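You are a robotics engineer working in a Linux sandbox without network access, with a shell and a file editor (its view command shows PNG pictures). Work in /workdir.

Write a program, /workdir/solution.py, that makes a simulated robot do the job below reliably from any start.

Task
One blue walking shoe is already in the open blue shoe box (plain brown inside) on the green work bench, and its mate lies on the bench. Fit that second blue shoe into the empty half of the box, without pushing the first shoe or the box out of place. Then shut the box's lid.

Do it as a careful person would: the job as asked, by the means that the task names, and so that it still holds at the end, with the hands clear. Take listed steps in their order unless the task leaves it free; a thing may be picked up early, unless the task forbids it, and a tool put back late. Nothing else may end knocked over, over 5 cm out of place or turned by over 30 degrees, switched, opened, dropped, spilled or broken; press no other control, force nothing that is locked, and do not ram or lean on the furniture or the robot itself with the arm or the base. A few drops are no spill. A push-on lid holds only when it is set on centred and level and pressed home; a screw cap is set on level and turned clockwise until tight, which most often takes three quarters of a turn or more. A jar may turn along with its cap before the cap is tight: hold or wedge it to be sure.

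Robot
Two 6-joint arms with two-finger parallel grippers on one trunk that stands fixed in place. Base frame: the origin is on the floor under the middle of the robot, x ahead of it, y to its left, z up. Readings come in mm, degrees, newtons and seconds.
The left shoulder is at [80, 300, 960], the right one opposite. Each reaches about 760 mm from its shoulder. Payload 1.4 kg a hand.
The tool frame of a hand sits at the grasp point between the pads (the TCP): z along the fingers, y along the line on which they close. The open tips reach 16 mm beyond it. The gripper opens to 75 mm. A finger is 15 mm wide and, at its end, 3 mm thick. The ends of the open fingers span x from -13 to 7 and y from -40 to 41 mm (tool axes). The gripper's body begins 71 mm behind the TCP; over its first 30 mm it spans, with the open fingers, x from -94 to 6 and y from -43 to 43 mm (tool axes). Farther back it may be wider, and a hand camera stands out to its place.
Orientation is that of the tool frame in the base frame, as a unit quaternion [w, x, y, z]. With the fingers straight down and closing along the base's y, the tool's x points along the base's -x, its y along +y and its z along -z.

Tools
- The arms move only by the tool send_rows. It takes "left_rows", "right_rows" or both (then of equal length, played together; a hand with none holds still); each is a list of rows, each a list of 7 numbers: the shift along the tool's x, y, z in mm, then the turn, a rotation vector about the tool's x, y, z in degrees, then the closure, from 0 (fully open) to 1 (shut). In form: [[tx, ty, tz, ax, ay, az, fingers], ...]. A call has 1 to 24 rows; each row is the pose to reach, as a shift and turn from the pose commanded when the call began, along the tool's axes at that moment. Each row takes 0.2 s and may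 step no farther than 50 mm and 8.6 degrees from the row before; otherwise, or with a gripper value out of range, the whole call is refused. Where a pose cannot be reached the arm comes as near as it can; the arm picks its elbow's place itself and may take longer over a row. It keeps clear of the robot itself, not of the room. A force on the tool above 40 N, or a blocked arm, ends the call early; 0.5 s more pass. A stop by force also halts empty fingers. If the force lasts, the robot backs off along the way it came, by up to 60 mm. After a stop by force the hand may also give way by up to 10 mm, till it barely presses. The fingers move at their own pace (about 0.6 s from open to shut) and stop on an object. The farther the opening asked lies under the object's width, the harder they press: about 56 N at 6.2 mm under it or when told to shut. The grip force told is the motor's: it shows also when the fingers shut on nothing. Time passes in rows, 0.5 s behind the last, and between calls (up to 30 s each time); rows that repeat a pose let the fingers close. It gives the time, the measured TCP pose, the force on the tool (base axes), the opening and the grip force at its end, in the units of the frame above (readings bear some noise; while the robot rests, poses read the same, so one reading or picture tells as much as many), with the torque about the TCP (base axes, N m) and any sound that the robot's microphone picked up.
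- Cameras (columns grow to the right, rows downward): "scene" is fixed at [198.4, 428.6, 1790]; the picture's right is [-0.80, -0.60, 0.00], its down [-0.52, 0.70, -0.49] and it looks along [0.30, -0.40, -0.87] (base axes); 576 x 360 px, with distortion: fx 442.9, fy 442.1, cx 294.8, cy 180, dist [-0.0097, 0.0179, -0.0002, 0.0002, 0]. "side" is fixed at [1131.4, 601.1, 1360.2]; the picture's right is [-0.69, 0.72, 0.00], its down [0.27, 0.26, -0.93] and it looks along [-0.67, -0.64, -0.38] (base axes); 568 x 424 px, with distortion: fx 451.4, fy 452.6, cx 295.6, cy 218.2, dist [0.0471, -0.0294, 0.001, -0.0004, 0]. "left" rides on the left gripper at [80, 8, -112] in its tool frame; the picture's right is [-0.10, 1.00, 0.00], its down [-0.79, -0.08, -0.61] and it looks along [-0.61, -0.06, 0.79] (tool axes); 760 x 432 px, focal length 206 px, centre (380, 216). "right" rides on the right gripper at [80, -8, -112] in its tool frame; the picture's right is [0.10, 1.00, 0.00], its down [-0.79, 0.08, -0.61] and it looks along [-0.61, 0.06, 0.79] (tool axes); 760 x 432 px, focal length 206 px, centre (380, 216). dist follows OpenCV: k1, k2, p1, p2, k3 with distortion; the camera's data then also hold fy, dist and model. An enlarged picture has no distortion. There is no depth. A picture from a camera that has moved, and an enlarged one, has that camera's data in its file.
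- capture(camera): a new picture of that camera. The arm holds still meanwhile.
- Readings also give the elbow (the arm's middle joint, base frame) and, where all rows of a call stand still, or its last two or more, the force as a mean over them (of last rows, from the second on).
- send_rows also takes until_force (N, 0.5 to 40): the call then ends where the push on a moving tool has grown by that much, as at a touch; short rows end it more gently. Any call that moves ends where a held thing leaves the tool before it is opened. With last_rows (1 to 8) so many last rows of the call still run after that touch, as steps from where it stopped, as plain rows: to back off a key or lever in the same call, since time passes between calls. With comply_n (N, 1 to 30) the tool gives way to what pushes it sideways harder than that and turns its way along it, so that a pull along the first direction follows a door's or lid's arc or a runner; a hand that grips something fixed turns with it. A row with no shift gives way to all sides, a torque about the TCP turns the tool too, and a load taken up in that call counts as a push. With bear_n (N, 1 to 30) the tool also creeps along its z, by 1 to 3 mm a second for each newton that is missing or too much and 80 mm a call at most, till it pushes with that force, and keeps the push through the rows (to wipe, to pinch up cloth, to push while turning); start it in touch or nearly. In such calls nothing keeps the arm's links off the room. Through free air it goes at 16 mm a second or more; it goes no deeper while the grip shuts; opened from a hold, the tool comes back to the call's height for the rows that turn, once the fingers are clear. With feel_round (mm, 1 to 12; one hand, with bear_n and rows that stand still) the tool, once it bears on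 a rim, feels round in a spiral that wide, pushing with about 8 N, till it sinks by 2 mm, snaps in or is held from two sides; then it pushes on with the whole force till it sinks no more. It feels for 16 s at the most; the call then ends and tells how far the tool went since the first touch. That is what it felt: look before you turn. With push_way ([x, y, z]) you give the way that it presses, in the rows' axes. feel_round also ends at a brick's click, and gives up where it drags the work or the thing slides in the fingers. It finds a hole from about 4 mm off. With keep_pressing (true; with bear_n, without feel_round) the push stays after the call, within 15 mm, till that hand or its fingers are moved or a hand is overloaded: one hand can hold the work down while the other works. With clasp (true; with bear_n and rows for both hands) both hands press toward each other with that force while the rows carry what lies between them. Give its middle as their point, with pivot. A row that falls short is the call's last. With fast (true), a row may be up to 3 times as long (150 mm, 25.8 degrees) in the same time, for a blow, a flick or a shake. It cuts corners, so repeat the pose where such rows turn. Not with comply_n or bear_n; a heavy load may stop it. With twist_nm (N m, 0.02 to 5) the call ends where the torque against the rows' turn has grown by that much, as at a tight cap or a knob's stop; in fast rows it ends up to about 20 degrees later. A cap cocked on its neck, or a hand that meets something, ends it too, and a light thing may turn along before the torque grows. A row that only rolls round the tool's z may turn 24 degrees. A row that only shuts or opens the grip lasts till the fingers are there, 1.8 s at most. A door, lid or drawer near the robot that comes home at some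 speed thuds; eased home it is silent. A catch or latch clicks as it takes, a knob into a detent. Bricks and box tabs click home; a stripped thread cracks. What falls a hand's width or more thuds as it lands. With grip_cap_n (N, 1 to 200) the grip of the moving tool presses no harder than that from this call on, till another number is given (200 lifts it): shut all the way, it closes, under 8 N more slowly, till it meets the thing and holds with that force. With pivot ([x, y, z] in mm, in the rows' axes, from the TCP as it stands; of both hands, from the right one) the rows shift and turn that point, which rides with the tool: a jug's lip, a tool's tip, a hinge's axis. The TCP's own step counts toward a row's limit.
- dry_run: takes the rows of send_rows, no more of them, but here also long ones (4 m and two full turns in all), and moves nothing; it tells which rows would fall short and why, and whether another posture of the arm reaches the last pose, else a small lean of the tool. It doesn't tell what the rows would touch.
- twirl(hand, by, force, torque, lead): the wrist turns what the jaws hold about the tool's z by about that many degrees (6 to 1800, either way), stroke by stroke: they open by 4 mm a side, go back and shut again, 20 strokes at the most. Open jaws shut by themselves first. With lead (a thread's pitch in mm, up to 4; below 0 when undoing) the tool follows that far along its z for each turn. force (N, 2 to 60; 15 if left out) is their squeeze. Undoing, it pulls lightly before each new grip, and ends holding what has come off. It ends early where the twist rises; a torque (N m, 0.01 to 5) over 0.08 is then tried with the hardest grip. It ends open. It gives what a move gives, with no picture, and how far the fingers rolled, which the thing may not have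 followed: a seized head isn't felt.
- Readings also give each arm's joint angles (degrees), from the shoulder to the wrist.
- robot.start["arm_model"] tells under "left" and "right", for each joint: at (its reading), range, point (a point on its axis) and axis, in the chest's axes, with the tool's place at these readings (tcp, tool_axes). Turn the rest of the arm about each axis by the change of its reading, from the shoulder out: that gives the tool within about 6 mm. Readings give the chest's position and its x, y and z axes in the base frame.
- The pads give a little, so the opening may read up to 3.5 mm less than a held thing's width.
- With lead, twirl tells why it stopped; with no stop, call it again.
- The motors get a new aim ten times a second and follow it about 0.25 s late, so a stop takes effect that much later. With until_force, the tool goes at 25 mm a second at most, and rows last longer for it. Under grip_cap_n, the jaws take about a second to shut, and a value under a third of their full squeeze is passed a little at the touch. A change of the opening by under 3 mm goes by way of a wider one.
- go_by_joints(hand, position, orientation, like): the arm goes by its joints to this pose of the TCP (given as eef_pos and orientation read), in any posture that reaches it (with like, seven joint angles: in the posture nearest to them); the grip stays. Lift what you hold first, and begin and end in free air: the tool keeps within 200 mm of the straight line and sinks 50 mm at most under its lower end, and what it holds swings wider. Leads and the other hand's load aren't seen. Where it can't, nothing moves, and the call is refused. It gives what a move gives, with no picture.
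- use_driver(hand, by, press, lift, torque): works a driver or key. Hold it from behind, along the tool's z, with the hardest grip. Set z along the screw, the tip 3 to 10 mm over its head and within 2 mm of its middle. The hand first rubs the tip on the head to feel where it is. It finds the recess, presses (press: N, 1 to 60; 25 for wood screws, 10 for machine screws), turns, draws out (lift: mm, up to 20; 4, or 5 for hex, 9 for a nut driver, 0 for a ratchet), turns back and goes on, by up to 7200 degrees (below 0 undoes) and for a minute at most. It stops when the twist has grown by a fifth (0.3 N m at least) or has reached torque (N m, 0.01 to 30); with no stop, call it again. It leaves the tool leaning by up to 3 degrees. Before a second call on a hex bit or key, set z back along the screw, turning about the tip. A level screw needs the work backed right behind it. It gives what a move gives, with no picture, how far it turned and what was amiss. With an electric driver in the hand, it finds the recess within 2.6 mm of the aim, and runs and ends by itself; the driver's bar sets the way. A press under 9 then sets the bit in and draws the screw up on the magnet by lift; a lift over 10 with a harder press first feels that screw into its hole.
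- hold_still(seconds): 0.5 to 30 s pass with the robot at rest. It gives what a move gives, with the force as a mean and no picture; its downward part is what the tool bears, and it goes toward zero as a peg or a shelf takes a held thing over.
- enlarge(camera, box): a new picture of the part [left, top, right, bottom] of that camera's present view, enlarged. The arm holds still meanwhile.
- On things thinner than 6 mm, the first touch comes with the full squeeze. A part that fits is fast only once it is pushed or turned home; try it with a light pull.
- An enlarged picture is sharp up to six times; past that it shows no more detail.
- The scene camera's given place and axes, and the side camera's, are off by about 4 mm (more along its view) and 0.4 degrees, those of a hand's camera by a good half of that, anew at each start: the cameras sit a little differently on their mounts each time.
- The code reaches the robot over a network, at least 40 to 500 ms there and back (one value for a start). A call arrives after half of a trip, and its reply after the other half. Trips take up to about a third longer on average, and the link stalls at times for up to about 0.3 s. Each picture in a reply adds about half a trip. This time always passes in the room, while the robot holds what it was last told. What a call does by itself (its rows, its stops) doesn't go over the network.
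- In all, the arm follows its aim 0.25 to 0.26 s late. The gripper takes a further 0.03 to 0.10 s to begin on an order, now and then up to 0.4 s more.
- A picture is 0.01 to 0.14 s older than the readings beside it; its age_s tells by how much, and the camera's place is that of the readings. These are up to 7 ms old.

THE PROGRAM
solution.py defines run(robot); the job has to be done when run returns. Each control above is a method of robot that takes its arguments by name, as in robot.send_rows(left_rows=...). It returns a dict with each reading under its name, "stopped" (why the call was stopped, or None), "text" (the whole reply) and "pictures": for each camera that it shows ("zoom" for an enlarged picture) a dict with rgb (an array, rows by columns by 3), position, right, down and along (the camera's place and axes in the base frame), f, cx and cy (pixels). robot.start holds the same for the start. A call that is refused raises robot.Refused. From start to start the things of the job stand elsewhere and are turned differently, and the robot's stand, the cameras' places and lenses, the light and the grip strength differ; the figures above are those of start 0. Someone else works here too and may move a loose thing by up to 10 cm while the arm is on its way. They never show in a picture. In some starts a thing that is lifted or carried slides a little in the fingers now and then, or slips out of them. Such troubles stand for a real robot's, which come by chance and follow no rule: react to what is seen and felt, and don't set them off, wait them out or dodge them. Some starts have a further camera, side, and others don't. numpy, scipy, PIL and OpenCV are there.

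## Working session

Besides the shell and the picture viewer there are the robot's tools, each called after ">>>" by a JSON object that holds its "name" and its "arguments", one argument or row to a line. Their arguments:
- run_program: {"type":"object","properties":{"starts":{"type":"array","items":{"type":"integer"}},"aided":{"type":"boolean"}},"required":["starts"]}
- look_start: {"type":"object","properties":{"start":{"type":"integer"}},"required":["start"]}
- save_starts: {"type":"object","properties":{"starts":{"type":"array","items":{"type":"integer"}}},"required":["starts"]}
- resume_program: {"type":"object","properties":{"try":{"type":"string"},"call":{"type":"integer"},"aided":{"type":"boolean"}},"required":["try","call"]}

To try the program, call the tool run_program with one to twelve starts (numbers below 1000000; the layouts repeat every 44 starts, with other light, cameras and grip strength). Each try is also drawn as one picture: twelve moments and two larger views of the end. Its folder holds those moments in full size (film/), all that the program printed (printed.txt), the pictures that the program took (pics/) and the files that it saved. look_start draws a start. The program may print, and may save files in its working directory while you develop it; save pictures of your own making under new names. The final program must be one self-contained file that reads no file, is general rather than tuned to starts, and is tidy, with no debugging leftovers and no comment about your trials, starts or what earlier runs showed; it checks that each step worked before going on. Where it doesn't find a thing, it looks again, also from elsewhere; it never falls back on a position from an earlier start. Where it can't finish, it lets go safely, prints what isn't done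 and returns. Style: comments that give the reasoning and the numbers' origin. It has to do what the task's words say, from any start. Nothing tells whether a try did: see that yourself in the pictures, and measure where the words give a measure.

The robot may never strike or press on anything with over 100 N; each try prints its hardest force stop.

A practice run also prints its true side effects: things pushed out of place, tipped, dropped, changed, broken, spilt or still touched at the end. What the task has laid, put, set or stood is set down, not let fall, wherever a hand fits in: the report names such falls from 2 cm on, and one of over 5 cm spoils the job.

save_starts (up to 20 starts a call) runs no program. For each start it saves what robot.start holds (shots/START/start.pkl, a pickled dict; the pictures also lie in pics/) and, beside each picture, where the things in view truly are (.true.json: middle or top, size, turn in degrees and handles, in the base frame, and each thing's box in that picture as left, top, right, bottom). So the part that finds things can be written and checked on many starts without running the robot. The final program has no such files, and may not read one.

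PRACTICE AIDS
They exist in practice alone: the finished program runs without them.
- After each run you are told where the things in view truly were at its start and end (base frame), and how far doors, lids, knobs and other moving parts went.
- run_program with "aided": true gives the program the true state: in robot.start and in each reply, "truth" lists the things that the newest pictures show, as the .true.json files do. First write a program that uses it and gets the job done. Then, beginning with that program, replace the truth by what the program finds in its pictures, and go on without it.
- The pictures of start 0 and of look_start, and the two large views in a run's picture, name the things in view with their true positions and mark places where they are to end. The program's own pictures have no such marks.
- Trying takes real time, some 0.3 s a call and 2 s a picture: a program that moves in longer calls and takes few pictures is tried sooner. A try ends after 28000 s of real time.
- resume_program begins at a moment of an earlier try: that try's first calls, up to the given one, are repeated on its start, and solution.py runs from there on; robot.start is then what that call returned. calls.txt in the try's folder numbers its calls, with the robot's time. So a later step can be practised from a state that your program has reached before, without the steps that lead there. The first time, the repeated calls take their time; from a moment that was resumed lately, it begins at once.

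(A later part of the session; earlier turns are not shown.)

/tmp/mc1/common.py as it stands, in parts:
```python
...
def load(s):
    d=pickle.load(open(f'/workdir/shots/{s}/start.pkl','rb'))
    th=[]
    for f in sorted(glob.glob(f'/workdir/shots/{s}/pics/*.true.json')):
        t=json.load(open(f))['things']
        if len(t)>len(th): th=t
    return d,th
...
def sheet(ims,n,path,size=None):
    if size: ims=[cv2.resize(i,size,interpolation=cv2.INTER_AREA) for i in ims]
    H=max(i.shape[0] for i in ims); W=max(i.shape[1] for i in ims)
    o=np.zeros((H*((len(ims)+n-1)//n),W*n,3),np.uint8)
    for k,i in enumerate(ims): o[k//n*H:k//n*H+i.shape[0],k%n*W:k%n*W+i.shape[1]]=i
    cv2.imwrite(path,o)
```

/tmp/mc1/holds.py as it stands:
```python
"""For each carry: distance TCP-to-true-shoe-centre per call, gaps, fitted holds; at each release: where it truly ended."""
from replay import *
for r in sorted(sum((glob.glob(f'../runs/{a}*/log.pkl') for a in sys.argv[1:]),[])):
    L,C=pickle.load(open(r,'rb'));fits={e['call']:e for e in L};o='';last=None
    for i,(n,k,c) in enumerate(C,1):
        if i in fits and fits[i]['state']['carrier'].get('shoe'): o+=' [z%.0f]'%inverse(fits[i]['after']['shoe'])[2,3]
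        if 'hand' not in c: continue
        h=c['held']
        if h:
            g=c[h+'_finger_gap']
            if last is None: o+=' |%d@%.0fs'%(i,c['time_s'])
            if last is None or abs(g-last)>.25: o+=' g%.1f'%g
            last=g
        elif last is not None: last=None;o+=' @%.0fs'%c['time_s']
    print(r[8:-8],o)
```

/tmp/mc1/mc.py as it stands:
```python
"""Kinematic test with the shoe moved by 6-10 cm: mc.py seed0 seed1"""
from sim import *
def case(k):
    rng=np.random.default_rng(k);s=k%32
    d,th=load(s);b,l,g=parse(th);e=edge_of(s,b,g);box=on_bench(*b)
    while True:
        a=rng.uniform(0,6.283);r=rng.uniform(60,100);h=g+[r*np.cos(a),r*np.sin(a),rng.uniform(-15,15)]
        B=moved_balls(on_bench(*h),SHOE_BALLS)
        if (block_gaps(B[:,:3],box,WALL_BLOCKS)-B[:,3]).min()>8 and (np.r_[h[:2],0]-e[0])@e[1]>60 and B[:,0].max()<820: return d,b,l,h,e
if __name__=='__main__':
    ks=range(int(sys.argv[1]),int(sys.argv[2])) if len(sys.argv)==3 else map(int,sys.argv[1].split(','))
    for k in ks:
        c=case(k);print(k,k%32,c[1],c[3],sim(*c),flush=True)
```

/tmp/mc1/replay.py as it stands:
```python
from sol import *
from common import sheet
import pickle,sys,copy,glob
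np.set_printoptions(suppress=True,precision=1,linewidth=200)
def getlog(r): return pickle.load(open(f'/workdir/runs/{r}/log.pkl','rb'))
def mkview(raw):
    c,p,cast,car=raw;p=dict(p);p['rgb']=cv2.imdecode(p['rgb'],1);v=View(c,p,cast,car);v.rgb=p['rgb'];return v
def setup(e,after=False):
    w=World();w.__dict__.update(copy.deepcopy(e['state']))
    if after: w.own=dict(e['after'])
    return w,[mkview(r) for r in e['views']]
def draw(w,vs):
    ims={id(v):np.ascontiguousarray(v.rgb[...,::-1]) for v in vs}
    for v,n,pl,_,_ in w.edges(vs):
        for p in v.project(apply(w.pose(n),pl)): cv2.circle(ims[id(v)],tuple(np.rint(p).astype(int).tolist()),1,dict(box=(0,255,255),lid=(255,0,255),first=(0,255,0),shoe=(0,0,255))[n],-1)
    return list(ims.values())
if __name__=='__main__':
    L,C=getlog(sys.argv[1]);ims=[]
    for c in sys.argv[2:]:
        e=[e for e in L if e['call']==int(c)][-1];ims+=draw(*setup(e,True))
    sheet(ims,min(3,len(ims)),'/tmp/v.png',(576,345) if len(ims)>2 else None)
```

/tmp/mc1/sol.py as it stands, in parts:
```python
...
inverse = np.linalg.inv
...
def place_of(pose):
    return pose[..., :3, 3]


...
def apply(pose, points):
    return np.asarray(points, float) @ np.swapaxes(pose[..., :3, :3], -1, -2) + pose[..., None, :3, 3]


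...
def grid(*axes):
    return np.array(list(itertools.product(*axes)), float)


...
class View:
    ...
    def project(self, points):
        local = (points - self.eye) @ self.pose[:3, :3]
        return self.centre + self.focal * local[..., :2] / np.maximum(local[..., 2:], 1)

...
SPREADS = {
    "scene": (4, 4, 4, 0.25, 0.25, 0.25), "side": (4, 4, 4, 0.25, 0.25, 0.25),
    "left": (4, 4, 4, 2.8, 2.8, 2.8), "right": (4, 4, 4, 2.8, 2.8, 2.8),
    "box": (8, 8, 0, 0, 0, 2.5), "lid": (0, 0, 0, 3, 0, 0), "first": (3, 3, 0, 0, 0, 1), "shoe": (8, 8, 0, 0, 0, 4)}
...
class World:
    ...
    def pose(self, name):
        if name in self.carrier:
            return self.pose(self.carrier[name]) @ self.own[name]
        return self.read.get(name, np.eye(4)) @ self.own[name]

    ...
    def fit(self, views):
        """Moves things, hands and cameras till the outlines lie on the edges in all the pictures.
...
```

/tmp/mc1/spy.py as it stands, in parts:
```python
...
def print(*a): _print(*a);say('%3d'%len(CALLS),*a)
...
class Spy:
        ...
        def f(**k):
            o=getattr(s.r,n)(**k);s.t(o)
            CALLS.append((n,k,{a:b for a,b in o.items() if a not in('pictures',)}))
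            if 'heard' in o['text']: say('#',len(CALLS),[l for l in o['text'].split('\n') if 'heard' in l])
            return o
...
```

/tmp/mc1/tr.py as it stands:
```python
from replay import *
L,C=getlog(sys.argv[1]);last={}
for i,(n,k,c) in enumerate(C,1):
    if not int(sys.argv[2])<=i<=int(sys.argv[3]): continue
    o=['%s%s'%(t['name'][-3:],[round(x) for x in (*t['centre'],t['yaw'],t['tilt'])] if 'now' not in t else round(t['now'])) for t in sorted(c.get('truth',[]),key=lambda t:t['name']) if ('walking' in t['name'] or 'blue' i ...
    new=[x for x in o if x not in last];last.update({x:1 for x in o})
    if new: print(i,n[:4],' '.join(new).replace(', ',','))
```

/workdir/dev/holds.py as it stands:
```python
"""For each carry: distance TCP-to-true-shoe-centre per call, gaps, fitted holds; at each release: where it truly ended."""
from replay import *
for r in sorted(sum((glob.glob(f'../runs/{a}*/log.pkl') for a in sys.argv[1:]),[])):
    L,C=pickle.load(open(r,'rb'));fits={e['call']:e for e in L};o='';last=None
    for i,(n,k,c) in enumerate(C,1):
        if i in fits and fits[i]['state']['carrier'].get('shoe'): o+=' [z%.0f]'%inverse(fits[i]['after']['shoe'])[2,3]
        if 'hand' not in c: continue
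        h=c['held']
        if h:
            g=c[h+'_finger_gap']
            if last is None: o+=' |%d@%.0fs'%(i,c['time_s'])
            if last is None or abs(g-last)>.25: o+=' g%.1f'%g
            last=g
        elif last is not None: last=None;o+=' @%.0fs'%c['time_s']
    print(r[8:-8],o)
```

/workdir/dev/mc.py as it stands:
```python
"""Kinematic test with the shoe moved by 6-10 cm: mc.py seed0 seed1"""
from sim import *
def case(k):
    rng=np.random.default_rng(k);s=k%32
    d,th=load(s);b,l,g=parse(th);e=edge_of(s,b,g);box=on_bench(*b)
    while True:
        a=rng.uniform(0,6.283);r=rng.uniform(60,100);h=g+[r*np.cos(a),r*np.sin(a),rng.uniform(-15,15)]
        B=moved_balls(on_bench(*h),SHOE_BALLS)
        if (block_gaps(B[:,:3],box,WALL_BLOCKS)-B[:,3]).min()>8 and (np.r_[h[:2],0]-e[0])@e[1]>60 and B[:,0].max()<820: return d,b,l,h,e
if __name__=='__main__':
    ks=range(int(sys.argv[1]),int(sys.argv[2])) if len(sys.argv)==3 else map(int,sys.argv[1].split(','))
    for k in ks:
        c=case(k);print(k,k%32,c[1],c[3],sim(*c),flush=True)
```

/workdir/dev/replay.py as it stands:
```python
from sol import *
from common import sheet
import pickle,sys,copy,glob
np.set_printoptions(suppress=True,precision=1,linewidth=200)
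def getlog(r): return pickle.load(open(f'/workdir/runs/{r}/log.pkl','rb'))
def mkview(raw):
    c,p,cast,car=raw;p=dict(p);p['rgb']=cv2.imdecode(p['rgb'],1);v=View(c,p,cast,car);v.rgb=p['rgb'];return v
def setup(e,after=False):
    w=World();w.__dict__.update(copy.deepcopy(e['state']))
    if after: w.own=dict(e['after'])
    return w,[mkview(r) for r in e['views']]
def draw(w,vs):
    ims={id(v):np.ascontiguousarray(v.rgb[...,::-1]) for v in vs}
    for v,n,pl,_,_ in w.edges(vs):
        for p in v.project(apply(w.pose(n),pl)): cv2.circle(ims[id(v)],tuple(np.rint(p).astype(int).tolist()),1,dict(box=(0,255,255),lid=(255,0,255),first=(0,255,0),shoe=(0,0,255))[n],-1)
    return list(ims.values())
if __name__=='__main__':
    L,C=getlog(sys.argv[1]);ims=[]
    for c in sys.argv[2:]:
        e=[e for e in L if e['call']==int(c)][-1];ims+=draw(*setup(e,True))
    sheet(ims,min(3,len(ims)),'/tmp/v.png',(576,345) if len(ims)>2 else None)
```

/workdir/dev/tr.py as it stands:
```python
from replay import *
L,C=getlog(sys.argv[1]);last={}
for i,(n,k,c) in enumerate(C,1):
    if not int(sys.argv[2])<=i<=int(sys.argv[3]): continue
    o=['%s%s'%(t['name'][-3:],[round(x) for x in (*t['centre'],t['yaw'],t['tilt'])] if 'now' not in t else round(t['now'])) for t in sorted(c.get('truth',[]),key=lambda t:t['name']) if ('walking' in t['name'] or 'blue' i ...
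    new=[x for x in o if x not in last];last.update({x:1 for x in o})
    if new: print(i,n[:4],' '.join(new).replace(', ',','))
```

>>> {"name": "run_program", "arguments": {
  "starts": [63,14,15,18,22,24,25,29,31,44],
  "aided": true
}}

```text
start 63: the program ran to its end; ended at 175 s after 105 calls; force stops 0; side effects: none; picture: runs/012_start63/film.png
truly, at the start (base frame, mm): walking shoe middle [516.0, -425.0, 819.0], turned -71.0 degrees; blue shoe box lid middle [666.0, -351.0, 948.0], turned to 150.0 degrees (shut 0.0, open 150.0); middle bench drawer middle [506.0, 170.0, 662.0], slid to 0.0 (shut 0.0, open 330.0); olive duster middle [706.0, 284.0, 793.0], its own corners [[768.0, 346.0, 781.0], [649.0, 325.0, 782.0], [649.0, 255.0, 782.0], [770.0, 249.0, 782.0]], 36% lying open; school shoe middle [721.0, 425.0, 815.0], turned 4.0 degrees; school shoe middle [719.0, 535.0, 815.0], turned 4.0 degrees; sole brush middle [650.0, -636.0, 797.0], turned -70.0 degrees; tie of the olive duster middle [805.0, 280.0, 782.0]; right bench drawer middle [506.0, -337.0, 662.0], slid to 0.0 (shut 0.0, open 330.0); left bench drawer middle [506.0, 677.0, 662.0], slid to 0.0 (shut 0.0, open 330.0)
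truly, at the end (base frame, mm): walking shoe middle [650.0, -90.0, 823.0], turned 5.0 degrees; blue shoe box lid middle [648.0, -132.0, 887.0], turned to -0.0 degrees (shut 0.0, open 150.0)
truly, parts that move: blue shoe box lid turns from 0 (shut) to 150 (open) degrees: 150 at the start, -0 to 150 on the way, -0 at the end; middle bench drawer slides from 0 (shut) to 330 (open) mm: 0 at the start, 0 to 0 on the way, 0 at the end; right bench drawer slides from 0 (shut) to 330 (open) mm: 0 at the start, 0 to 0 on the way, 0 at the end; left bench drawer slides from 0 (shut) to 330 (open) mm: 0 at the start, 0 to 0 on the way, 0 at the end; right small cupboard door turns from 0 (shut) to 112 (open) degrees: 0 at the start, 0 to 0 on the way, 0 at the end; left small cupboard door turns from 0 (shut) to 112 (open) degrees: 0 at the start, 0 to 0 on the way, 0 at the end
Done: both shoes are in the box, and its lid is shut.

start 14: the program ran to its end; ended at 170 s after 97 calls; force stops 0; side effects: none; picture: runs/012_start14/film.png
truly, at the start (base frame, mm): walking shoe middle [388.0, -243.0, 819.0], turned 49.0 degrees; blue shoe box top [567.0, 34.0, 783.0], turned -9.0 degrees; blue shoe box lid middle [601.0, 244.0, 948.0], turned to 150.0 degrees (shut 0.0, open 150.0); right bench drawer middle [456.0, -287.0, 662.0], slid to 0.0 (shut 0.0, open 330.0); sole brush middle [600.0, -445.0, 797.0], turned -70.0 degrees; middle bench drawer middle [456.0, 220.0, 662.0], slid to 0.0 (shut 0.0, open 330.0); walking shoe middle [578.0, 86.0, 823.0], turned -9.0 degrees; olive duster middle [656.0, 334.0, 793.0], its own corners [[718.0, 396.0, 781.0], [599.0, 375.0, 782.0], [599.0, 305.0, 782.0], [720.0, 299.0, 782.0]], 36% lying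 open; blue shoe box middle [567.0, 34.0, 833.0], turned -9.0 degrees; school shoe middle [671.0, 475.0, 815.0], turned 4.0 degrees; steel water bowl middle [780.0, -505.0, 813.0], turned -90.0 degrees
truly, at the end (base frame, mm): walking shoe middle [561.0, -16.0, 823.0], turned -10.0 degrees; blue shoe box lid middle [566.0, 27.0, 887.0], turned to -0.0 degrees (shut 0.0, open 150.0)
truly, parts that move: blue shoe box lid turns from 0 (shut) to 150 (open) degrees: 150 at the start, -0 to 150 on the way, -0 at the end; right bench drawer slides from 0 (shut) to 330 (open) mm: 0 at the start, 0 to 0 on the way, 0 at the end; middle bench drawer slides from 0 (shut) to 330 (open) mm: 0 at the start, 0 to 0 on the way, 0 at the end; left small cupboard door turns from 0 (shut) to 112 (open) degrees: 0 at the start, 0 to 0 on the way, 0 at the end; right small cupboard door turns from 0 (shut) to 112 (open) degrees: 0 at the start, 0 to 0 on the way, 0 at the end; left bench drawer slides from 0 (shut) to 330 (open) mm: 0 at the start, 0 to 0 on the way, 0 at the end
Looking again: the shoe is no longer where it was.
Done: both shoes are in the box, and its lid is shut.

start 15: the program ran to its end; ended at 655 s after 323 calls; force stops 0; side effects: none; picture: runs/012_start15/film.png
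truly, at the start (base frame, mm): walking shoe middle [510.0, -330.0, 819.0], turned -167.0 degrees; blue shoe box top [525.0, -56.0, 783.0], turned -7.0 degrees; blue shoe box lid middle [553.0, 155.0, 948.0], turned to 150.0 degrees (shut 0.0, open 150.0); olive duster middle [656.0, 234.0, 793.0], its own corners [[718.0, 296.0, 781.0], [599.0, 275.0, 782.0], [599.0, 205.0, 782.0], [720.0, 199.0, 782.0]], 36% lying open; middle bench drawer middle [456.0, 120.0, 662.0], slid to 0.0 (shut 0.0, open 330.0); school shoe middle [671.0, 375.0, 815.0], turned 4.0 degrees; right bench drawer middle [456.0, -387.0, 662.0], slid to 0.0 (shut 0.0, open 330.0); sole brush middle [600.0, -475.0, 797.0], turned -70.0 degrees; school shoe middle [669.0, 485.0, 815.0], turned 4.0 degrees; walking shoe middle [535.0, -4.0, 823.0], turned -7.0 degrees; tie of the olive duster middle [755.0, 230.0, 782.0]; blue shoe box middle [525.0, -56.0, 833.0], turned -7.0 degrees; left bench drawer middle [456.0, 627.0, 662.0], slid to 0.0 (shut 0.0, open 330.0); dark shoe brush middle [830.0, 230.0, 799.0], turned -84.0 degrees
truly, at the end (base frame, mm): walking shoe middle [521.0, -108.0, 823.0], turned 174.0 degrees; blue shoe box lid middle [524.0, -63.0, 887.0], turned to -0.0 degrees (shut 0.0, open 150.0)
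truly, parts that move: blue shoe box lid turns from 0 (shut) to 150 (open) degrees: 150 at the start, -0 to 150 on the way, -0 at the end; middle bench drawer slides from 0 (shut) to 330 (open) mm: 0 at the start, 0 to 0 on the way, 0 at the end; right bench drawer slides from 0 (shut) to 330 (open) mm: 0 at the start, 0 to 0 on the way, 0 at the end; left bench drawer slides from 0 (shut) to 330 (open) mm: 0 at the start, 0 to 0 on the way, 0 at the end; right small cupboard door turns from 0 (shut) to 112 (open) degrees: 0 at the start, 0 to 0 on the way, 0 at the end; left small cupboard door turns from 0 (shut) to 112 (open) degrees: 0 at the start, 0 to 0 on the way, 0 at the end
Looking again: the shoe is no longer where it was.
Looking again: the right arm did not get there (stopped in row 1 (right hand): the held thing left the tool; the commanded pose is now the measured one).
Not done: the lid is not shut.  The reason: it did not work in several tries.

start 18: the program ran to its end; ended at 135 s after 76 calls; force stops 0; side effects: none; picture: runs/012_start18/film.png
truly, at the start (base frame, mm): walking shoe middle [445.0, -281.0, 819.0], turned -79.0 degrees; blue shoe box lid middle [476.0, 208.0, 948.0], turned to 150.0 degrees (shut 0.0, open 150.0); sole brush middle [600.0, -456.0, 797.0], turned -70.0 degrees; school shoe middle [671.0, 375.0, 815.0], turned 4.0 degrees; blue shoe box middle [489.0, -4.0, 833.0], turned 3.0 degrees; school shoe middle [669.0, 485.0, 815.0], turned 4.0 degrees; olive duster middle [656.0, 234.0, 793.0], its own corners [[718.0, 296.0, 781.0], [599.0, 275.0, 782.0], [599.0, 205.0, 782.0], [720.0, 199.0, 782.0]], 36% lying open; walking shoe middle [489.0, 49.0, 823.0], turned 3.0 degrees; middle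 bench drawer middle [456.0, 120.0, 662.0], slid to 0.0 (shut 0.0, open 330.0); flat sandal middle [674.0, 637.0, 807.0], turned -12.0 degrees; tie of the olive duster middle [755.0, 230.0, 782.0]; right small cupboard door middle [824.0, -319.0, 1002.0], turned to 0.0 degrees (shut 0.0, open 112.0)
truly, at the end (base frame, mm): walking shoe middle [497.0, -53.0, 823.0], turned 3.0 degrees; blue shoe box lid middle [489.0, -11.0, 887.0], turned to -0.0 degrees (shut 0.0, open 150.0)
truly, parts that move: blue shoe box lid turns from 0 (shut) to 150 (open) degrees: 150 at the start, -0 to 150 on the way, -0 at the end; middle bench drawer slides from 0 (shut) to 330 (open) mm: 0 at the start, 0 to 0 on the way, 0 at the end; right small cupboard door turns from 0 (shut) to 112 (open) degrees: 0 at the start, 0 to 0 on the way, 0 at the end; left small cupboard door turns from 0 (shut) to 112 (open) degrees: 0 at the start, 0 to 0 on the way, 0 at the end
Done: both shoes are in the box, and its lid is shut.

start 22: the program ran to its end; ended at 141 s after 82 calls; force stops 0; side effects: none; picture: runs/012_start22/film.png
truly, at the start (base frame, mm): walking shoe middle [461.0, -394.0, 819.0], turned 99.0 degrees; blue shoe box top [604.0, -46.0, 783.0], turned 46.0 degrees; blue shoe box lid middle [452.0, 102.0, 948.0], turned to 150.0 degrees (shut 0.0, open 150.0); middle bench drawer middle [506.0, 220.0, 662.0], slid to 0.0 (shut 0.0, open 330.0); olive duster middle [706.0, 334.0, 793.0], its own corners [[768.0, 396.0, 781.0], [649.0, 375.0, 782.0], [649.0, 305.0, 782.0], [770.0, 299.0, 782.0]], 36% lying open; walking shoe middle [568.0, -7.0, 823.0], turned 46.0 degrees; sole brush middle [650.0, -570.0, 797.0], turned -70.0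 degrees; school shoe middle [721.0, 475.0, 815.0], turned 4.0 degrees; blue shoe box middle [604.0, -46.0, 833.0], turned 46.0 degrees; tie of the olive duster middle [805.0, 330.0, 782.0]; right bench drawer middle [506.0, -287.0, 662.0], slid to 0.0 (shut 0.0, open 330.0); school shoe middle [719.0, 585.0, 815.0], turned 4.0 degrees
truly, at the end (base frame, mm): walking shoe middle [636.0, -97.0, 823.0], turned -129.0 degrees; blue shoe box lid middle [609.0, -51.0, 887.0], turned to -0.0 degrees (shut 0.0, open 150.0)
truly, parts that move: blue shoe box lid turns from 0 (shut) to 150 (open) degrees: 150 at the start, -0 to 150 on the way, -0 at the end; middle bench drawer slides from 0 (shut) to 330 (open) mm: 0 at the start, 0 to 0 on the way, 0 at the end; right bench drawer slides from 0 (shut) to 330 (open) mm: 0 at the start, 0 to 0 on the way, 0 at the end; right small cupboard door turns from 0 (shut) to 112 (open) degrees: 0 at the start, 0 to 0 on the way, 0 at the end; left small cupboard door turns from 0 (shut) to 112 (open) degrees: 0 at the start, 0 to 0 on the way, 0 at the end; left bench drawer slides from 0 (shut) to 330 (open) mm: 0 at the start, 0 to 0 on the way, 0 at the end
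Done: both shoes are in the box, and its lid is shut.

start 24: the program ran to its end; ended at 145 s after 85 calls; force stops 0; side effects: none; picture: runs/012_start24/film.png
truly, at the start (base frame, mm): walking shoe middle [490.0, -212.0, 819.0], turned 163.0 degrees; blue shoe box lid middle [640.0, 303.0, 948.0], turned to 150.0 degrees (shut 0.0, open 150.0); right bench drawer middle [556.0, -287.0, 662.0], slid to 0.0 (shut 0.0, open 330.0); sole brush middle [700.0, -429.0, 797.0], turned -70.0 degrees; middle bench drawer middle [556.0, 220.0, 662.0], slid to 0.0 (shut 0.0, open 330.0); walking shoe middle [603.0, 147.0, 823.0], turned -14.0 degrees; blue shoe box middle [587.0, 97.0, 833.0], turned -14.0 degrees
truly, at the end (base frame, mm): walking shoe middle [576.0, 62.0, 823.0], turned 164.0 degrees; blue shoe box lid middle [585.0, 90.0, 887.0], turned to -0.0 degrees (shut 0.0, open 150.0)
truly, parts that move: blue shoe box lid turns from 0 (shut) to 150 (open) degrees: 150 at the start, -0 to 150 on the way, -0 at the end; right bench drawer slides from 0 (shut) to 330 (open) mm: 0 at the start, 0 to 0 on the way, 0 at the end; middle bench drawer slides from 0 (shut) to 330 (open) mm: 0 at the start, 0 to 0 on the way, 0 at the end; right small cupboard door turns from 0 (shut) to 112 (open) degrees: 0 at the start, 0 to 0 on the way, 0 at the end; left small cupboard door turns from 0 (shut) to 112 (open) degrees: 0 at the start, 0 to 0 on the way, 0 at the end; left bench drawer slides from 0 (shut) to 330 (open) mm: 0 at the start, 0 to 0 on the way, 0 at the end
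Done: both shoes are in the box, and its lid is shut.

start 25: the program ran to its end; ended at 242 s after 125 calls; force stops 0; side effects: none; picture: runs/012_start25/film.png
truly, at the start (base frame, mm): walking shoe middle [449.0, -396.0, 819.0], turned 112.0 degrees; blue shoe box top [493.0, -57.0, 783.0], turned -7.0 degrees; blue shoe box lid middle [517.0, 154.0, 948.0], turned to 150.0 degrees (shut 0.0, open 150.0); olive duster middle [656.0, 234.0, 793.0], its own corners [[718.0, 296.0, 781.0], [599.0, 275.0, 782.0], [599.0, 205.0, 782.0], [720.0, 199.0, 782.0]], 36% lying open; middle bench drawer middle [456.0, 120.0, 662.0], slid to 0.0 (shut 0.0, open 330.0); school shoe middle [671.0, 375.0, 815.0], turned 4.0 degrees; walking shoe middle [502.0, -5.0, 823.0], turned -7.0 degrees; right bench drawer middle [456.0, -387.0, 662.0], slid to 0.0 (shut 0.0, open 330.0); sole brush middle [600.0, -482.0, 797.0], turned -70.0 degrees; school shoe middle [669.0, 485.0, 815.0], turned 4.0 degrees; blue shoe box middle [493.0, -57.0, 833.0], turned -7.0 degrees
truly, at the end (base frame, mm): walking shoe middle [490.0, -104.0, 823.0], turned 174.0 degrees; blue shoe box lid middle [492.0, -64.0, 887.0], turned to -0.0 degrees (shut 0.0, open 150.0)
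truly, parts that move: blue shoe box lid turns from 0 (shut) to 150 (open) degrees: 150 at the start, -0 to 150 on the way, -0 at the end; middle bench drawer slides from 0 (shut) to 330 (open) mm: 0 at the start, 0 to 0 on the way, 0 at the end; right bench drawer slides from 0 (shut) to 330 (open) mm: 0 at the start, 0 to 0 on the way, 0 at the end; right small cupboard door turns from 0 (shut) to 112 (open) degrees: 0 at the start, 0 to 0 on the way, 0 at the end; left small cupboard door turns from 0 (shut) to 112 (open) degrees: 0 at the start, 0 to 0 on the way, 0 at the end
Looking again: the shoe is no longer where it was.
Looking again: the right arm did not get there (stopped in row 12 (right hand): the held thing left the tool; the commanded pose is now the measured one).
Done: both shoes are in the box, and its lid is shut.

start 29: the program ran to its end; ended at 247 s after 114 calls; force stops 0; side effects: none; picture: runs/012_start29/film.png
truly, at the start (base frame, mm): walking shoe middle [517.0, -330.0, 819.0], turned -162.0 degrees; blue shoe box top [530.0, 59.0, 783.0], turned -123.0 degrees; blue shoe box lid middle [707.0, -58.0, 948.0], turned to 150.0 degrees (shut 0.0, open 150.0); middle bench drawer middle [506.0, 220.0, 662.0], slid to 0.0 (shut 0.0, open 330.0); blue shoe box middle [530.0, 59.0, 833.0], turned -123.0 degrees; olive duster middle [706.0, 334.0, 793.0], its own corners [[768.0, 396.0, 781.0], [649.0, 375.0, 782.0], [649.0, 305.0, 782.0], [770.0, 299.0, 782.0]], 36% lying open; walking shoe middle [572.0, 27.0, 823.0], turned -123.0 degrees; sole brush middle [650.0, -526.0, 797.0], turned -70.0 degrees; school shoe middle [721.0, 475.0, 815.0], turned 4.0 degrees; right bench drawer middle [506.0, -287.0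, 662.0], slid to 0.0 (shut 0.0, open 330.0); tie of the olive duster middle [805.0, 330.0, 782.0]; school shoe middle [719.0, 585.0, 815.0], turned 4.0 degrees
truly, at the end (base frame, mm): walking shoe middle [497.0, 88.0, 823.0], turned -125.0 degrees; blue shoe box top [530.0, 59.0, 783.0], turned -123.0 degrees; blue shoe box lid middle [524.0, 63.0, 887.0], turned to -0.0 degrees (shut 0.0, open 150.0)
truly, parts that move: blue shoe box lid turns from 0 (shut) to 150 (open) degrees: 150 at the start, -0 to 150 on the way, -0 at the end; middle bench drawer slides from 0 (shut) to 330 (open) mm: 0 at the start, 0 to 0 on the way, 0 at the end; right bench drawer slides from 0 (shut) to 330 (open) mm: 0 at the start, 0 to 0 on the way, 0 at the end; right small cupboard door turns from 0 (shut) to 112 (open) degrees: 0 at the start, 0 to 0 on the way, 0 at the end; left small cupboard door turns from 0 (shut) to 112 (open) degrees: 0 at the start, 0 to 0 on the way, 0 at the end
Looking again: the shoe is no longer where it was.
Done: both shoes are in the box, and its lid is shut.

start 31: the program ran to its end; ended at 136 s after 77 calls; force stops 0; side effects: none; picture: runs/012_start31/film.png
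truly, at the start (base frame, mm): walking shoe middle [528.0, -280.0, 819.0], turned -47.0 degrees; blue shoe box lid middle [575.0, 253.0, 948.0], turned to 150.0 degrees (shut 0.0, open 150.0); middle bench drawer middle [556.0, 220.0, 662.0], slid to 0.0 (shut 0.0, open 330.0); sole brush middle [700.0, -411.0, 797.0], turned -70.0 degrees; right bench drawer middle [556.0, -287.0, 662.0], slid to 0.0 (shut 0.0, open 330.0); walking shoe middle [645.0, 109.0, 823.0], turned 25.0 degrees; blue shoe box middle [665.0, 60.0, 833.0], turned 25.0 degrees
truly, at the end (base frame, mm): walking shoe middle [688.0, 15.0, 823.0], turned 25.0 degrees; blue shoe box lid middle [668.0, 54.0, 887.0], turned to -0.0 degrees (shut 0.0, open 150.0)
truly, parts that move: blue shoe box lid turns from 0 (shut) to 150 (open) degrees: 150 at the start, -0 to 150 on the way, -0 at the end; middle bench drawer slides from 0 (shut) to 330 (open) mm: 0 at the start, 0 to 0 on the way, 0 at the end; right bench drawer slides from 0 (shut) to 330 (open) mm: 0 at the start, 0 to 0 on the way, 0 at the end; right small cupboard door turns from 0 (shut) to 112 (open) degrees: 0 at the start, 0 to 0 on the way, 0 at the end; left small cupboard door turns from 0 (shut) to 112 (open) degrees: 0 at the start, 0 to 0 on the way, 0 at the end
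Done: both shoes are in the box, and its lid is shut.

start 44: the program ran to its end; ended at 332 s after 166 calls; force stops 0; side effects: none; picture: runs/012_start44/film.png
truly, at the start (base frame, mm): walking shoe middle [576.0, -236.0, 819.0], turned -118.0 degrees; blue shoe box top [645.0, 181.0, 783.0], turned 142.0 degrees; blue shoe box lid middle [514.0, 14.0, 948.0], turned to 150.0 degrees (shut 0.0, open 150.0); walking shoe middle [610.0, 141.0, 823.0], turned 142.0 degrees; blue shoe box middle [645.0, 181.0, 833.0], turned 142.0 degrees; middle bench drawer middle [656.0, 320.0, 662.0], slid to 0.0 (shut 0.0, open 330.0); right bench drawer middle [656.0, -187.0, 662.0], slid to 0.0 (shut 0.0, open 330.0); sole brush middle [754.0, -380.0, 797.0], turned -70.0 degrees
truly, at the end (base frame, mm): walking shoe middle [673.0, 219.0, 823.0], turned -39.0 degrees; blue shoe box lid middle [649.0, 186.0, 887.0], turned to -0.0 degrees (shut 0.0, open 150.0)
truly, parts that move: blue shoe box lid turns from 0 (shut) to 150 (open) degrees: 150 at the start, -0 to 150 on the way, -0 at the end; middle bench drawer slides from 0 (shut) to 330 (open) mm: 0 at the start, 0 to 0 on the way, 0 at the end; right bench drawer slides from 0 (shut) to 330 (open) mm: 0 at the start, 0 to 0 on the way, 0 at the end; right small cupboard door turns from 0 (shut) to 112 (open) degrees: 0 at the start, 0 to 0 on the way, 0 at the end; left small cupboard door turns from 0 (shut) to 112 (open) degrees: 0 at the start, 0 to 0 on the way, 0 at the end
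Looking again: the shoe is no longer where it was.
Done: both shoes are in the box, and its lid is shut.
```

```bash
cd /workdir/dev; export OMP_NUM_THREADS=1 OPENBLAS_NUM_THREADS=1; python holds.py 012; cut -c1-150 ../runs/012_start15/dbg.txt | sed -n '9,36p'; python tr.py 012_start15 1 90; echo;  python tr.py 012_start25 1 90; cat /tmp/mc1/[ab].txt | wc -l;  cat /tmp/mc1/[ab].txt | grep -v OK | cut -c1-200
```

```text
012_start14  |44@94s g4.8 [z46] [z47] [z46] [z46] @121s
012_start15  |39@93s g7.4 g0.0 @101s |62@132s g7.4 [z41] [z40] [z41] [z40] @161s
012_start18  |26@52s g7.6 [z46] [z46] [z46] [z45] @81s
012_start22  |27@52s g7.6 [z49] [z50] [z51] [z51] @83s
012_start24  |30@59s g4.8 [z56] [z57] [z58] [z58] @88s
012_start25  |44@96s g7.3 [z43] g0.0 @110s |73@149s g8.1 g7.6 [z47] g7.3 [z50] [z50] [z50] @181s
012_start29  |48@99s g7.5 [z47] [z46] [z46] [z47] @137s
012_start31  |26@55s g4.4 [z46] g4.0 [z50] [z51] [z51] @83s
012_start44  |60@124s g6.5 [z46] [z47] @146s |106@205s g7.1 [z46] [z47] [z47] [z47] @241s
012_start63  |46@85s g7.4 [z44] [z44] [z44] [z45] @129s
route 0.5 right [ -1 180  43 -58   7] None 1759
 30 look box[ 2.8  1.8 -1.1] lid+1 shoe[6.7 2.8 0.  0.3 0. ] sc.sh=0.74/114 ri.bo=0.74/139 ri.sh=0.75/92
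 34 look box[ 1.2  2.5 -0.7] lid+1 shoe[7.7 2.9 0.  0.1 0. ] sc.sh=0.74/136 ri.bo=0.79/165 ri.sh=0.67/90
 41 Looking again: the right arm did not get there (stopped in row 1 (right hand): the held thing left the tool; the commanded pose is now the measure
 45 look box[ 4.2  0.2 -1.2] lid-1 shoe[4.6 2.2 0.  0.9 0. ] sc.bo=0.93/184 sc.sh=0.80/200
route 0.5 right [ -1 180  43 -58   7] None 1771
 51 look box[ 2.7  1.9 -1. ] lid+1 shoe[5.9 3.  0.  1.3 0. ] sc.sh=0.79/106 ri.bo=0.74/147 ri.sh=0.76/91
 55 look box[ 2.1  3.2 -1. ] lid+1 shoe[6.7 2.9 0.  1.1 0. ] sc.sh=0.80/114 ri.bo=0.78/169 ri.sh=0.63/94
 66 look box[ 4.5  3.  -0.8] lid+1 shoe[-0.9  0.5  3.8  0.2  0.8] sc.sh=0.75/74 ri.bo=0.80/152 ri.sh=0.50/51
 70 look box[ 5.2  1.  -1. ] lid+1 shoe[-1.1  2.5 -0.3  0.4  1.1] sc.bo=0.65/171 sc.sh=0.82/70 ri.bo=0.64/32 ri.sh=0.62/58
 74 look box[ 6.1  0.  -1. ] lid-0 shoe[-1.   3.1 -1.   0.  -0.6] sc.bo=0.63/172 sc.sh=0.83/66 ri.bo=0.67/39 ri.sh=0.63/53
 79 look box[ 6.6 -1.  -1. ] lid-1 shoe[-1.4  3.5 -1.  -0.7 -0.4] sc.bo=0.64/184 sc.sh=0.76/67 ri.bo=0.53/61 ri.sh=0.53/53
 88 look box[ 7.5  1.  -1. ] lid+1 shoe[ 0.8  2.3  0.  -0.6  0. ] sc.bo=0.57/158 sc.sh=0.78/39 ri.bo=0.74/84 ri.sh=0.70/103
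 91 look box[ 7.   1.3 -1.2] lid-1 shoe[1.3 3.  0.  0.2 0. ] sc.bo=0.68/272 sc.sh=0.87/78
 94 look sc.bo=0.49/189 sc.sh=0.85/53
 97 look sc.bo=0.68/272 sc.sh=0.89/78
102 look box[ 4.4  1.6 -1.2] lid+0 shoe[1.4 2.9 0.  0.7 0. ] sc.bo=0.49/191 sc.sh=0.82/53 le.bo=0.87/98 le.sh=0.46/16
# 106 ['heard: thud']
110 look box[ 4.9 -2.9 -1.1] lid+3 shoe[0.3 5.9 0.  0.5 0. ] sc.bo=0.70/267
113 look box[ 4.  -3.1 -1.1] lid+3 shoe[ 3.7  2.8  0.  -1.   0. ] sc.bo=0.70/266
116 look sc.bo=0.70/267
122 look box[ 8.4 -1.1 -1.1] lid+2 shoe[-2.2 -2.5  0.  -1.8  0. ] sc.bo=0.68/248
128 look box[ 6.4 -2.6 -1.1] lid+3 shoe[-0.4 -0.7  0.  -1.8  0. ] sc.bo=0.71/246
132 look box[ 5.6 -4.3 -1.1] lid+3 shoe[ 0.2  1.1  0.  -1.8  0. ] sc.bo=0.70/267
135 look sc.bo=0.69/267
141 look box[ 8.3 -1.3 -1.1] lid+2 shoe[-2.1 -2.3  0.  -1.8  0. ] sc.bo=0.69/251
148 look box[ 6.3 -2.6 -1.1] lid+3 shoe[-0.4 -0.7  0.  -1.8  0. ] sc.bo=0.70/246
152 look box[ 5.5 -4.4 -1.1] lid+3 shoe[ 0.2  1.2  0.  -1.8  0. ] sc.bo=0.70/267
1 capt box[525,-56,833,-7,0] lid150 hoe[510,-330,819,-167,0] hoe[535,-4,823,-7,0]
14 send hoe[545,-312,819,-168,0]
15 hold hoe[579,-295,819,-167,0]
38 send hoe[581,-293,820,-162,2]
39 send hoe[572,-294,856,-162,4]
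40 send hoe[589,-292,819,-160,0]
61 send hoe[590,-288,820,-157,2]
62 send hoe[584,-289,862,-156,3]
63 send hoe[591,-289,882,-156,3]
64 hold hoe[591,-290,882,-156,3]
67 send hoe[522,-104,964,173,3]
71 send hoe[520,-104,948,173,1]
75 send hoe[519,-104,891,173,1]
76 send hoe[518,-105,886,173,1]
80 send hoe[521,-107,840,174,2]
81 send hoe[521,-108,826,174,2]
82 send hoe[521,-108,826,174,1]
83 send hoe[521,-108,823,174,0]

1 capt box[493,-57,833,-7,0] lid150 hoe[449,-396,819,112,0] hoe[502,-5,823,-7,0]
18 send hoe[442,-344,819,113,0]
43 send hoe[440,-347,819,116,0]
44 send hoe[429,-346,866,116,4]
45 send hoe[437,-348,880,116,1]
46 hold hoe[437,-348,882,116,1]
49 send hoe[561,-320,819,149,0]
72 send hoe[559,-315,826,140,11]
73 send hoe[544,-313,854,141,15]
74 send hoe[555,-314,883,143,14]
77 capt hoe[555,-314,884,143,14]
78 send hoe[484,-100,954,174,2]
82 send hoe[487,-100,952,175,3]
83 send hoe[487,-102,949,174,3]
84 send hoe[487,-102,946,174,3]
87 capt hoe[487,-102,945,174,3]
88 send hoe[490,-105,886,174,3]
89
```

```bash
cd /workdir/dev; export OMP_NUM_THREADS=1 OPENBLAS_NUM_THREADS=1; cat > x3.py <<'E'
from replay import *
o=[]
for r in sorted(glob.glob('../runs/01[012]*/log.pkl')):
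    L,C=pickle.load(open(r,'rb'));w,vs=setup(L[-1],True);o.append('%s:%.1f'%(r[17:-8],w.lid_angle))
print(*o)
E
python x3.py; python replay.py 012_start15 94 116; wc -l /tmp/mc1/*.txt; ps aux | grep mc.py | head -3
```

```text
0:1.6 1:1.1 10:1.5 16:-1.3 19:97.0 20:-0.3 26:0.3 5:1.3 8:0.7 9:1.2 11:-0.0 12:-0.5 19:100.8 21:-0.3 23:-0.0 27:-0.2 28:-0.6 30:-2.7 14:-1.3 15:2.7 18:-0.3 22:2.1 24:0.0 25:1.7 29:-1.5 31:-0.6 44:-0.8 63:0.1
  45 /tmp/mc1/a.txt
  46 /tmp/mc1/b.txt
  91 total
agent     3984  0.0  0.0   4320  2676 ?        S    23:57   0:00 grep mc.py
```

View /tmp/v.png

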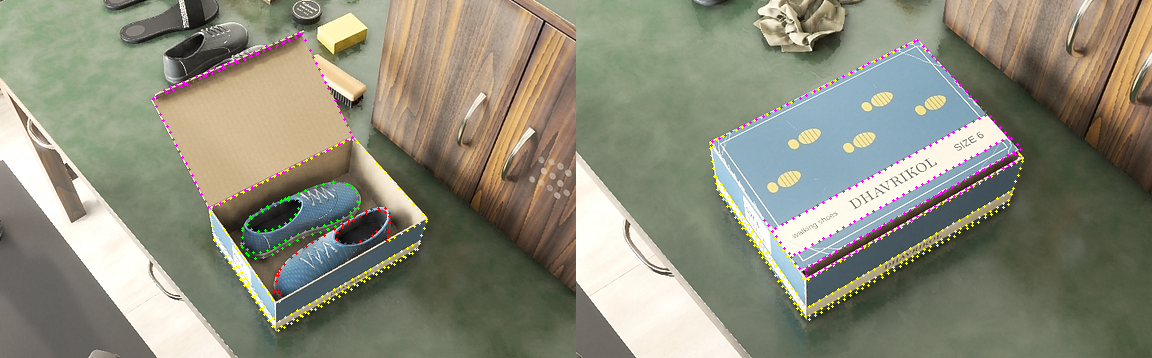

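```bash
cd /workdir/dev; export OMP_NUM_THREADS=1 OPENBLAS_NUM_THREADS=1; cat > x3.py <<'E'
from replay import *
import sol
E=[]
for r in sorted(glob.glob('../runs/01[012]*/log.pkl')):
    L,C=pickle.load(open(r,'rb'));w,vs=setup(L[-1],True)
    if w.lid_angle<10: E.append((w,vs,dict(w.own)))
ims=[]
for w,vs,own in E[:12]:
    sol.SPREADS['lid']=(0,0,0,0.01,0,0);w.lid_angle=0;w.fit(vs)
    v=vs[0];P=grid(np.arange(-160,-100,1.),np.arange(-232,12,.25),[0]);px=v.project(apply(w.pose('lid'),P)).reshape(60,-1,2).astype(np.float32)
    im=cv2.remap(np.ascontiguousarray(v.rgb[...,::-1]),px,None,cv2.INTER_LINEAR)
    for d in (0,150,192,214,222): im[:8,(232-d)*4]=(0,0,255)
    ims.append(im);print(apply(inverse(w.pose('lid')),[v.eye])[0])
cv2.imwrite('/tmp/v.png',np.concatenate(ims))
E
python x3.py
```

```text
[500.6 -32.8 903.6]
[-592.1 -569.1  885.4]
[ 148.6 -891.8  636.3]
[-709.1  125.9 1140.4]
[-246.1  492.   813.8]
[625.2  20.3 920.7]
[-607.9  -46.1  795.2]
[-540.  -705.1  913.7]
[463.4 225.9 760.9]
[275.3 506.2 677. ]
[-435.2  314.3  780.4]
[324.  256.2 841.6]
```

View /tmp/v.png

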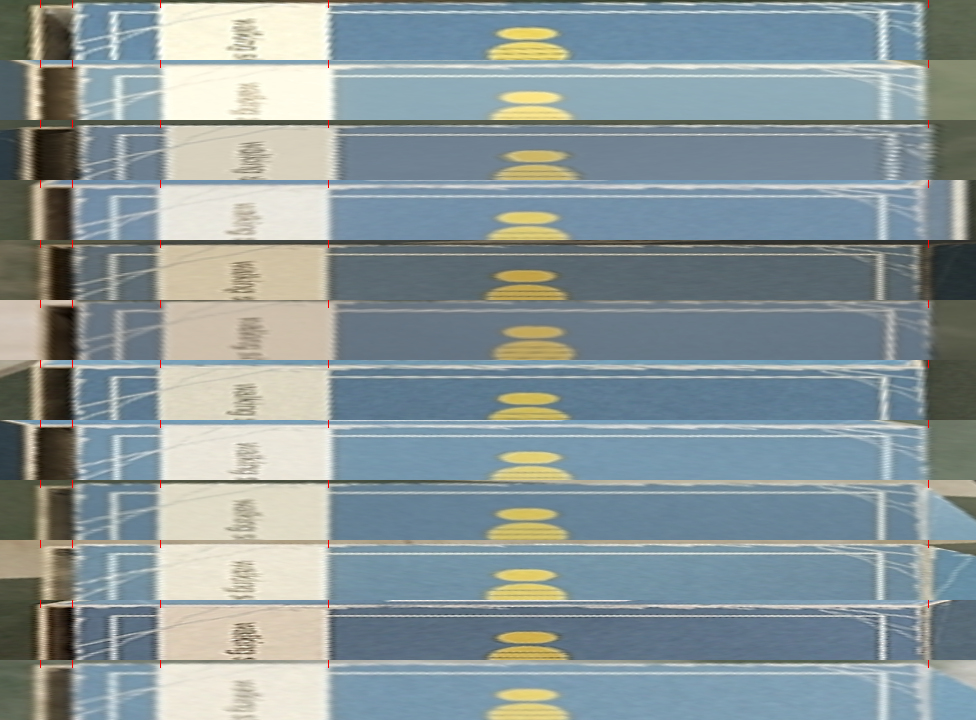

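```bash
cd /workdir/dev; export OMP_NUM_THREADS=1 OPENBLAS_NUM_THREADS=1; cat > x3.py <<'E'
from replay import *
import sol
ims=[]
for r in ('012_start15','011_start30','012_start22','010_start0'):
    L,C=getlog(r)
    for a,sp in ((0,.01),(0,3),(3,3),(6,3)):
        w,vs=setup(L[-1],True);sol.SPREADS['lid']=(0,0,0,sp,0,0);w.lid_angle=a;f=w.fit(vs)
        print(r,a,'%.1f'%w.lid_angle,{k[1]:'%.2f/%d'%(p.mean(),len(p)) for k,p in f.items()},'%.0f'%sum((p-.3).sum() for p in f.values()),place_of(w.own['scene']))
        if r in('012_start15','011_start30') and a==0: 
            im=draw(w,vs)[0];h,wd=im.shape[:2];ims.append(cv2.resize(im[20:-20,wd//2-190:wd//2+190],None,fx=1.8,fy=1.8))
sheet(ims,2,'/tmp/v.png')
E
python x3.py
```

```text
012_start15 0 0.0 {'box': '0.58/260', 'lid': '0.74/177'} 151 [ 0.5 -1.7 -7.8]
012_start15 0 2.6 {'box': '0.70/247', 'lid': '0.84/217'} 217 [ 0.1  0.2 -1.8]
012_start15 3 2.7 {'box': '0.71/247', 'lid': '0.84/217'} 217 [ 0.1  0.2 -1.7]
012_start15 6 2.7 {'box': '0.71/247', 'lid': '0.84/217'} 218 [ 0.   0.2 -1.6]
011_start30 0 -0.0 {'box': '0.71/204', 'lid': '0.74/182', 'shoe': '0.06/1'} 163 [-0.7  0.2  3.8]
011_start30 0 -2.8 {'box': '0.72/292', 'lid': '0.72/172'} 195 [-0.1  0.3  0.4]
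011_start30 3 -2.6 {'box': '0.72/292', 'lid': '0.72/173'} 196 [-0.1  0.3  0.8]
011_start30 6 -2.5 {'box': '0.74/292', 'lid': '0.72/173'} 200 [-0.2  0.5  1.2]
012_start22 0 0.0 {'box': '0.80/299', 'lid': '0.65/206', 'shoe': '0.99/2'} 223 [ 1.6 -0.1 -6.8]
012_start22 0 2.1 {'box': '0.92/284', 'lid': '0.86/211', 'first': '0.05/1', 'shoe': '0.97/1'} 293 [-0.4  0.1  0.6]
012_start22 3 2.1 {'box': '0.91/284', 'lid': '0.86/212', 'first': '0.05/1'} 292 [-0.3  0.1  0.7]
012_start22 6 2.2 {'box': '0.91/285', 'lid': '0.86/210', 'first': '0.05/1'} 291 [-0.3  0.1  0.6]
010_start0 0 0.0 {'box': '0.54/388', 'lid': '0.77/399'} 498 [ 1.7 -0.1  1.7]
010_start0 0 1.6 {'box': '0.89/329', 'lid': '0.86/400'} 625 [1.4 2.6 4.8]
010_start0 3 1.6 {'box': '0.89/329', 'lid': '0.87/400'} 625 [1.4 2.6 4.8]
010_start0 6 1.6 {'box': '0.89/328', 'lid': '0.87/400'} 625 [1.4 2.5 4.9]
```

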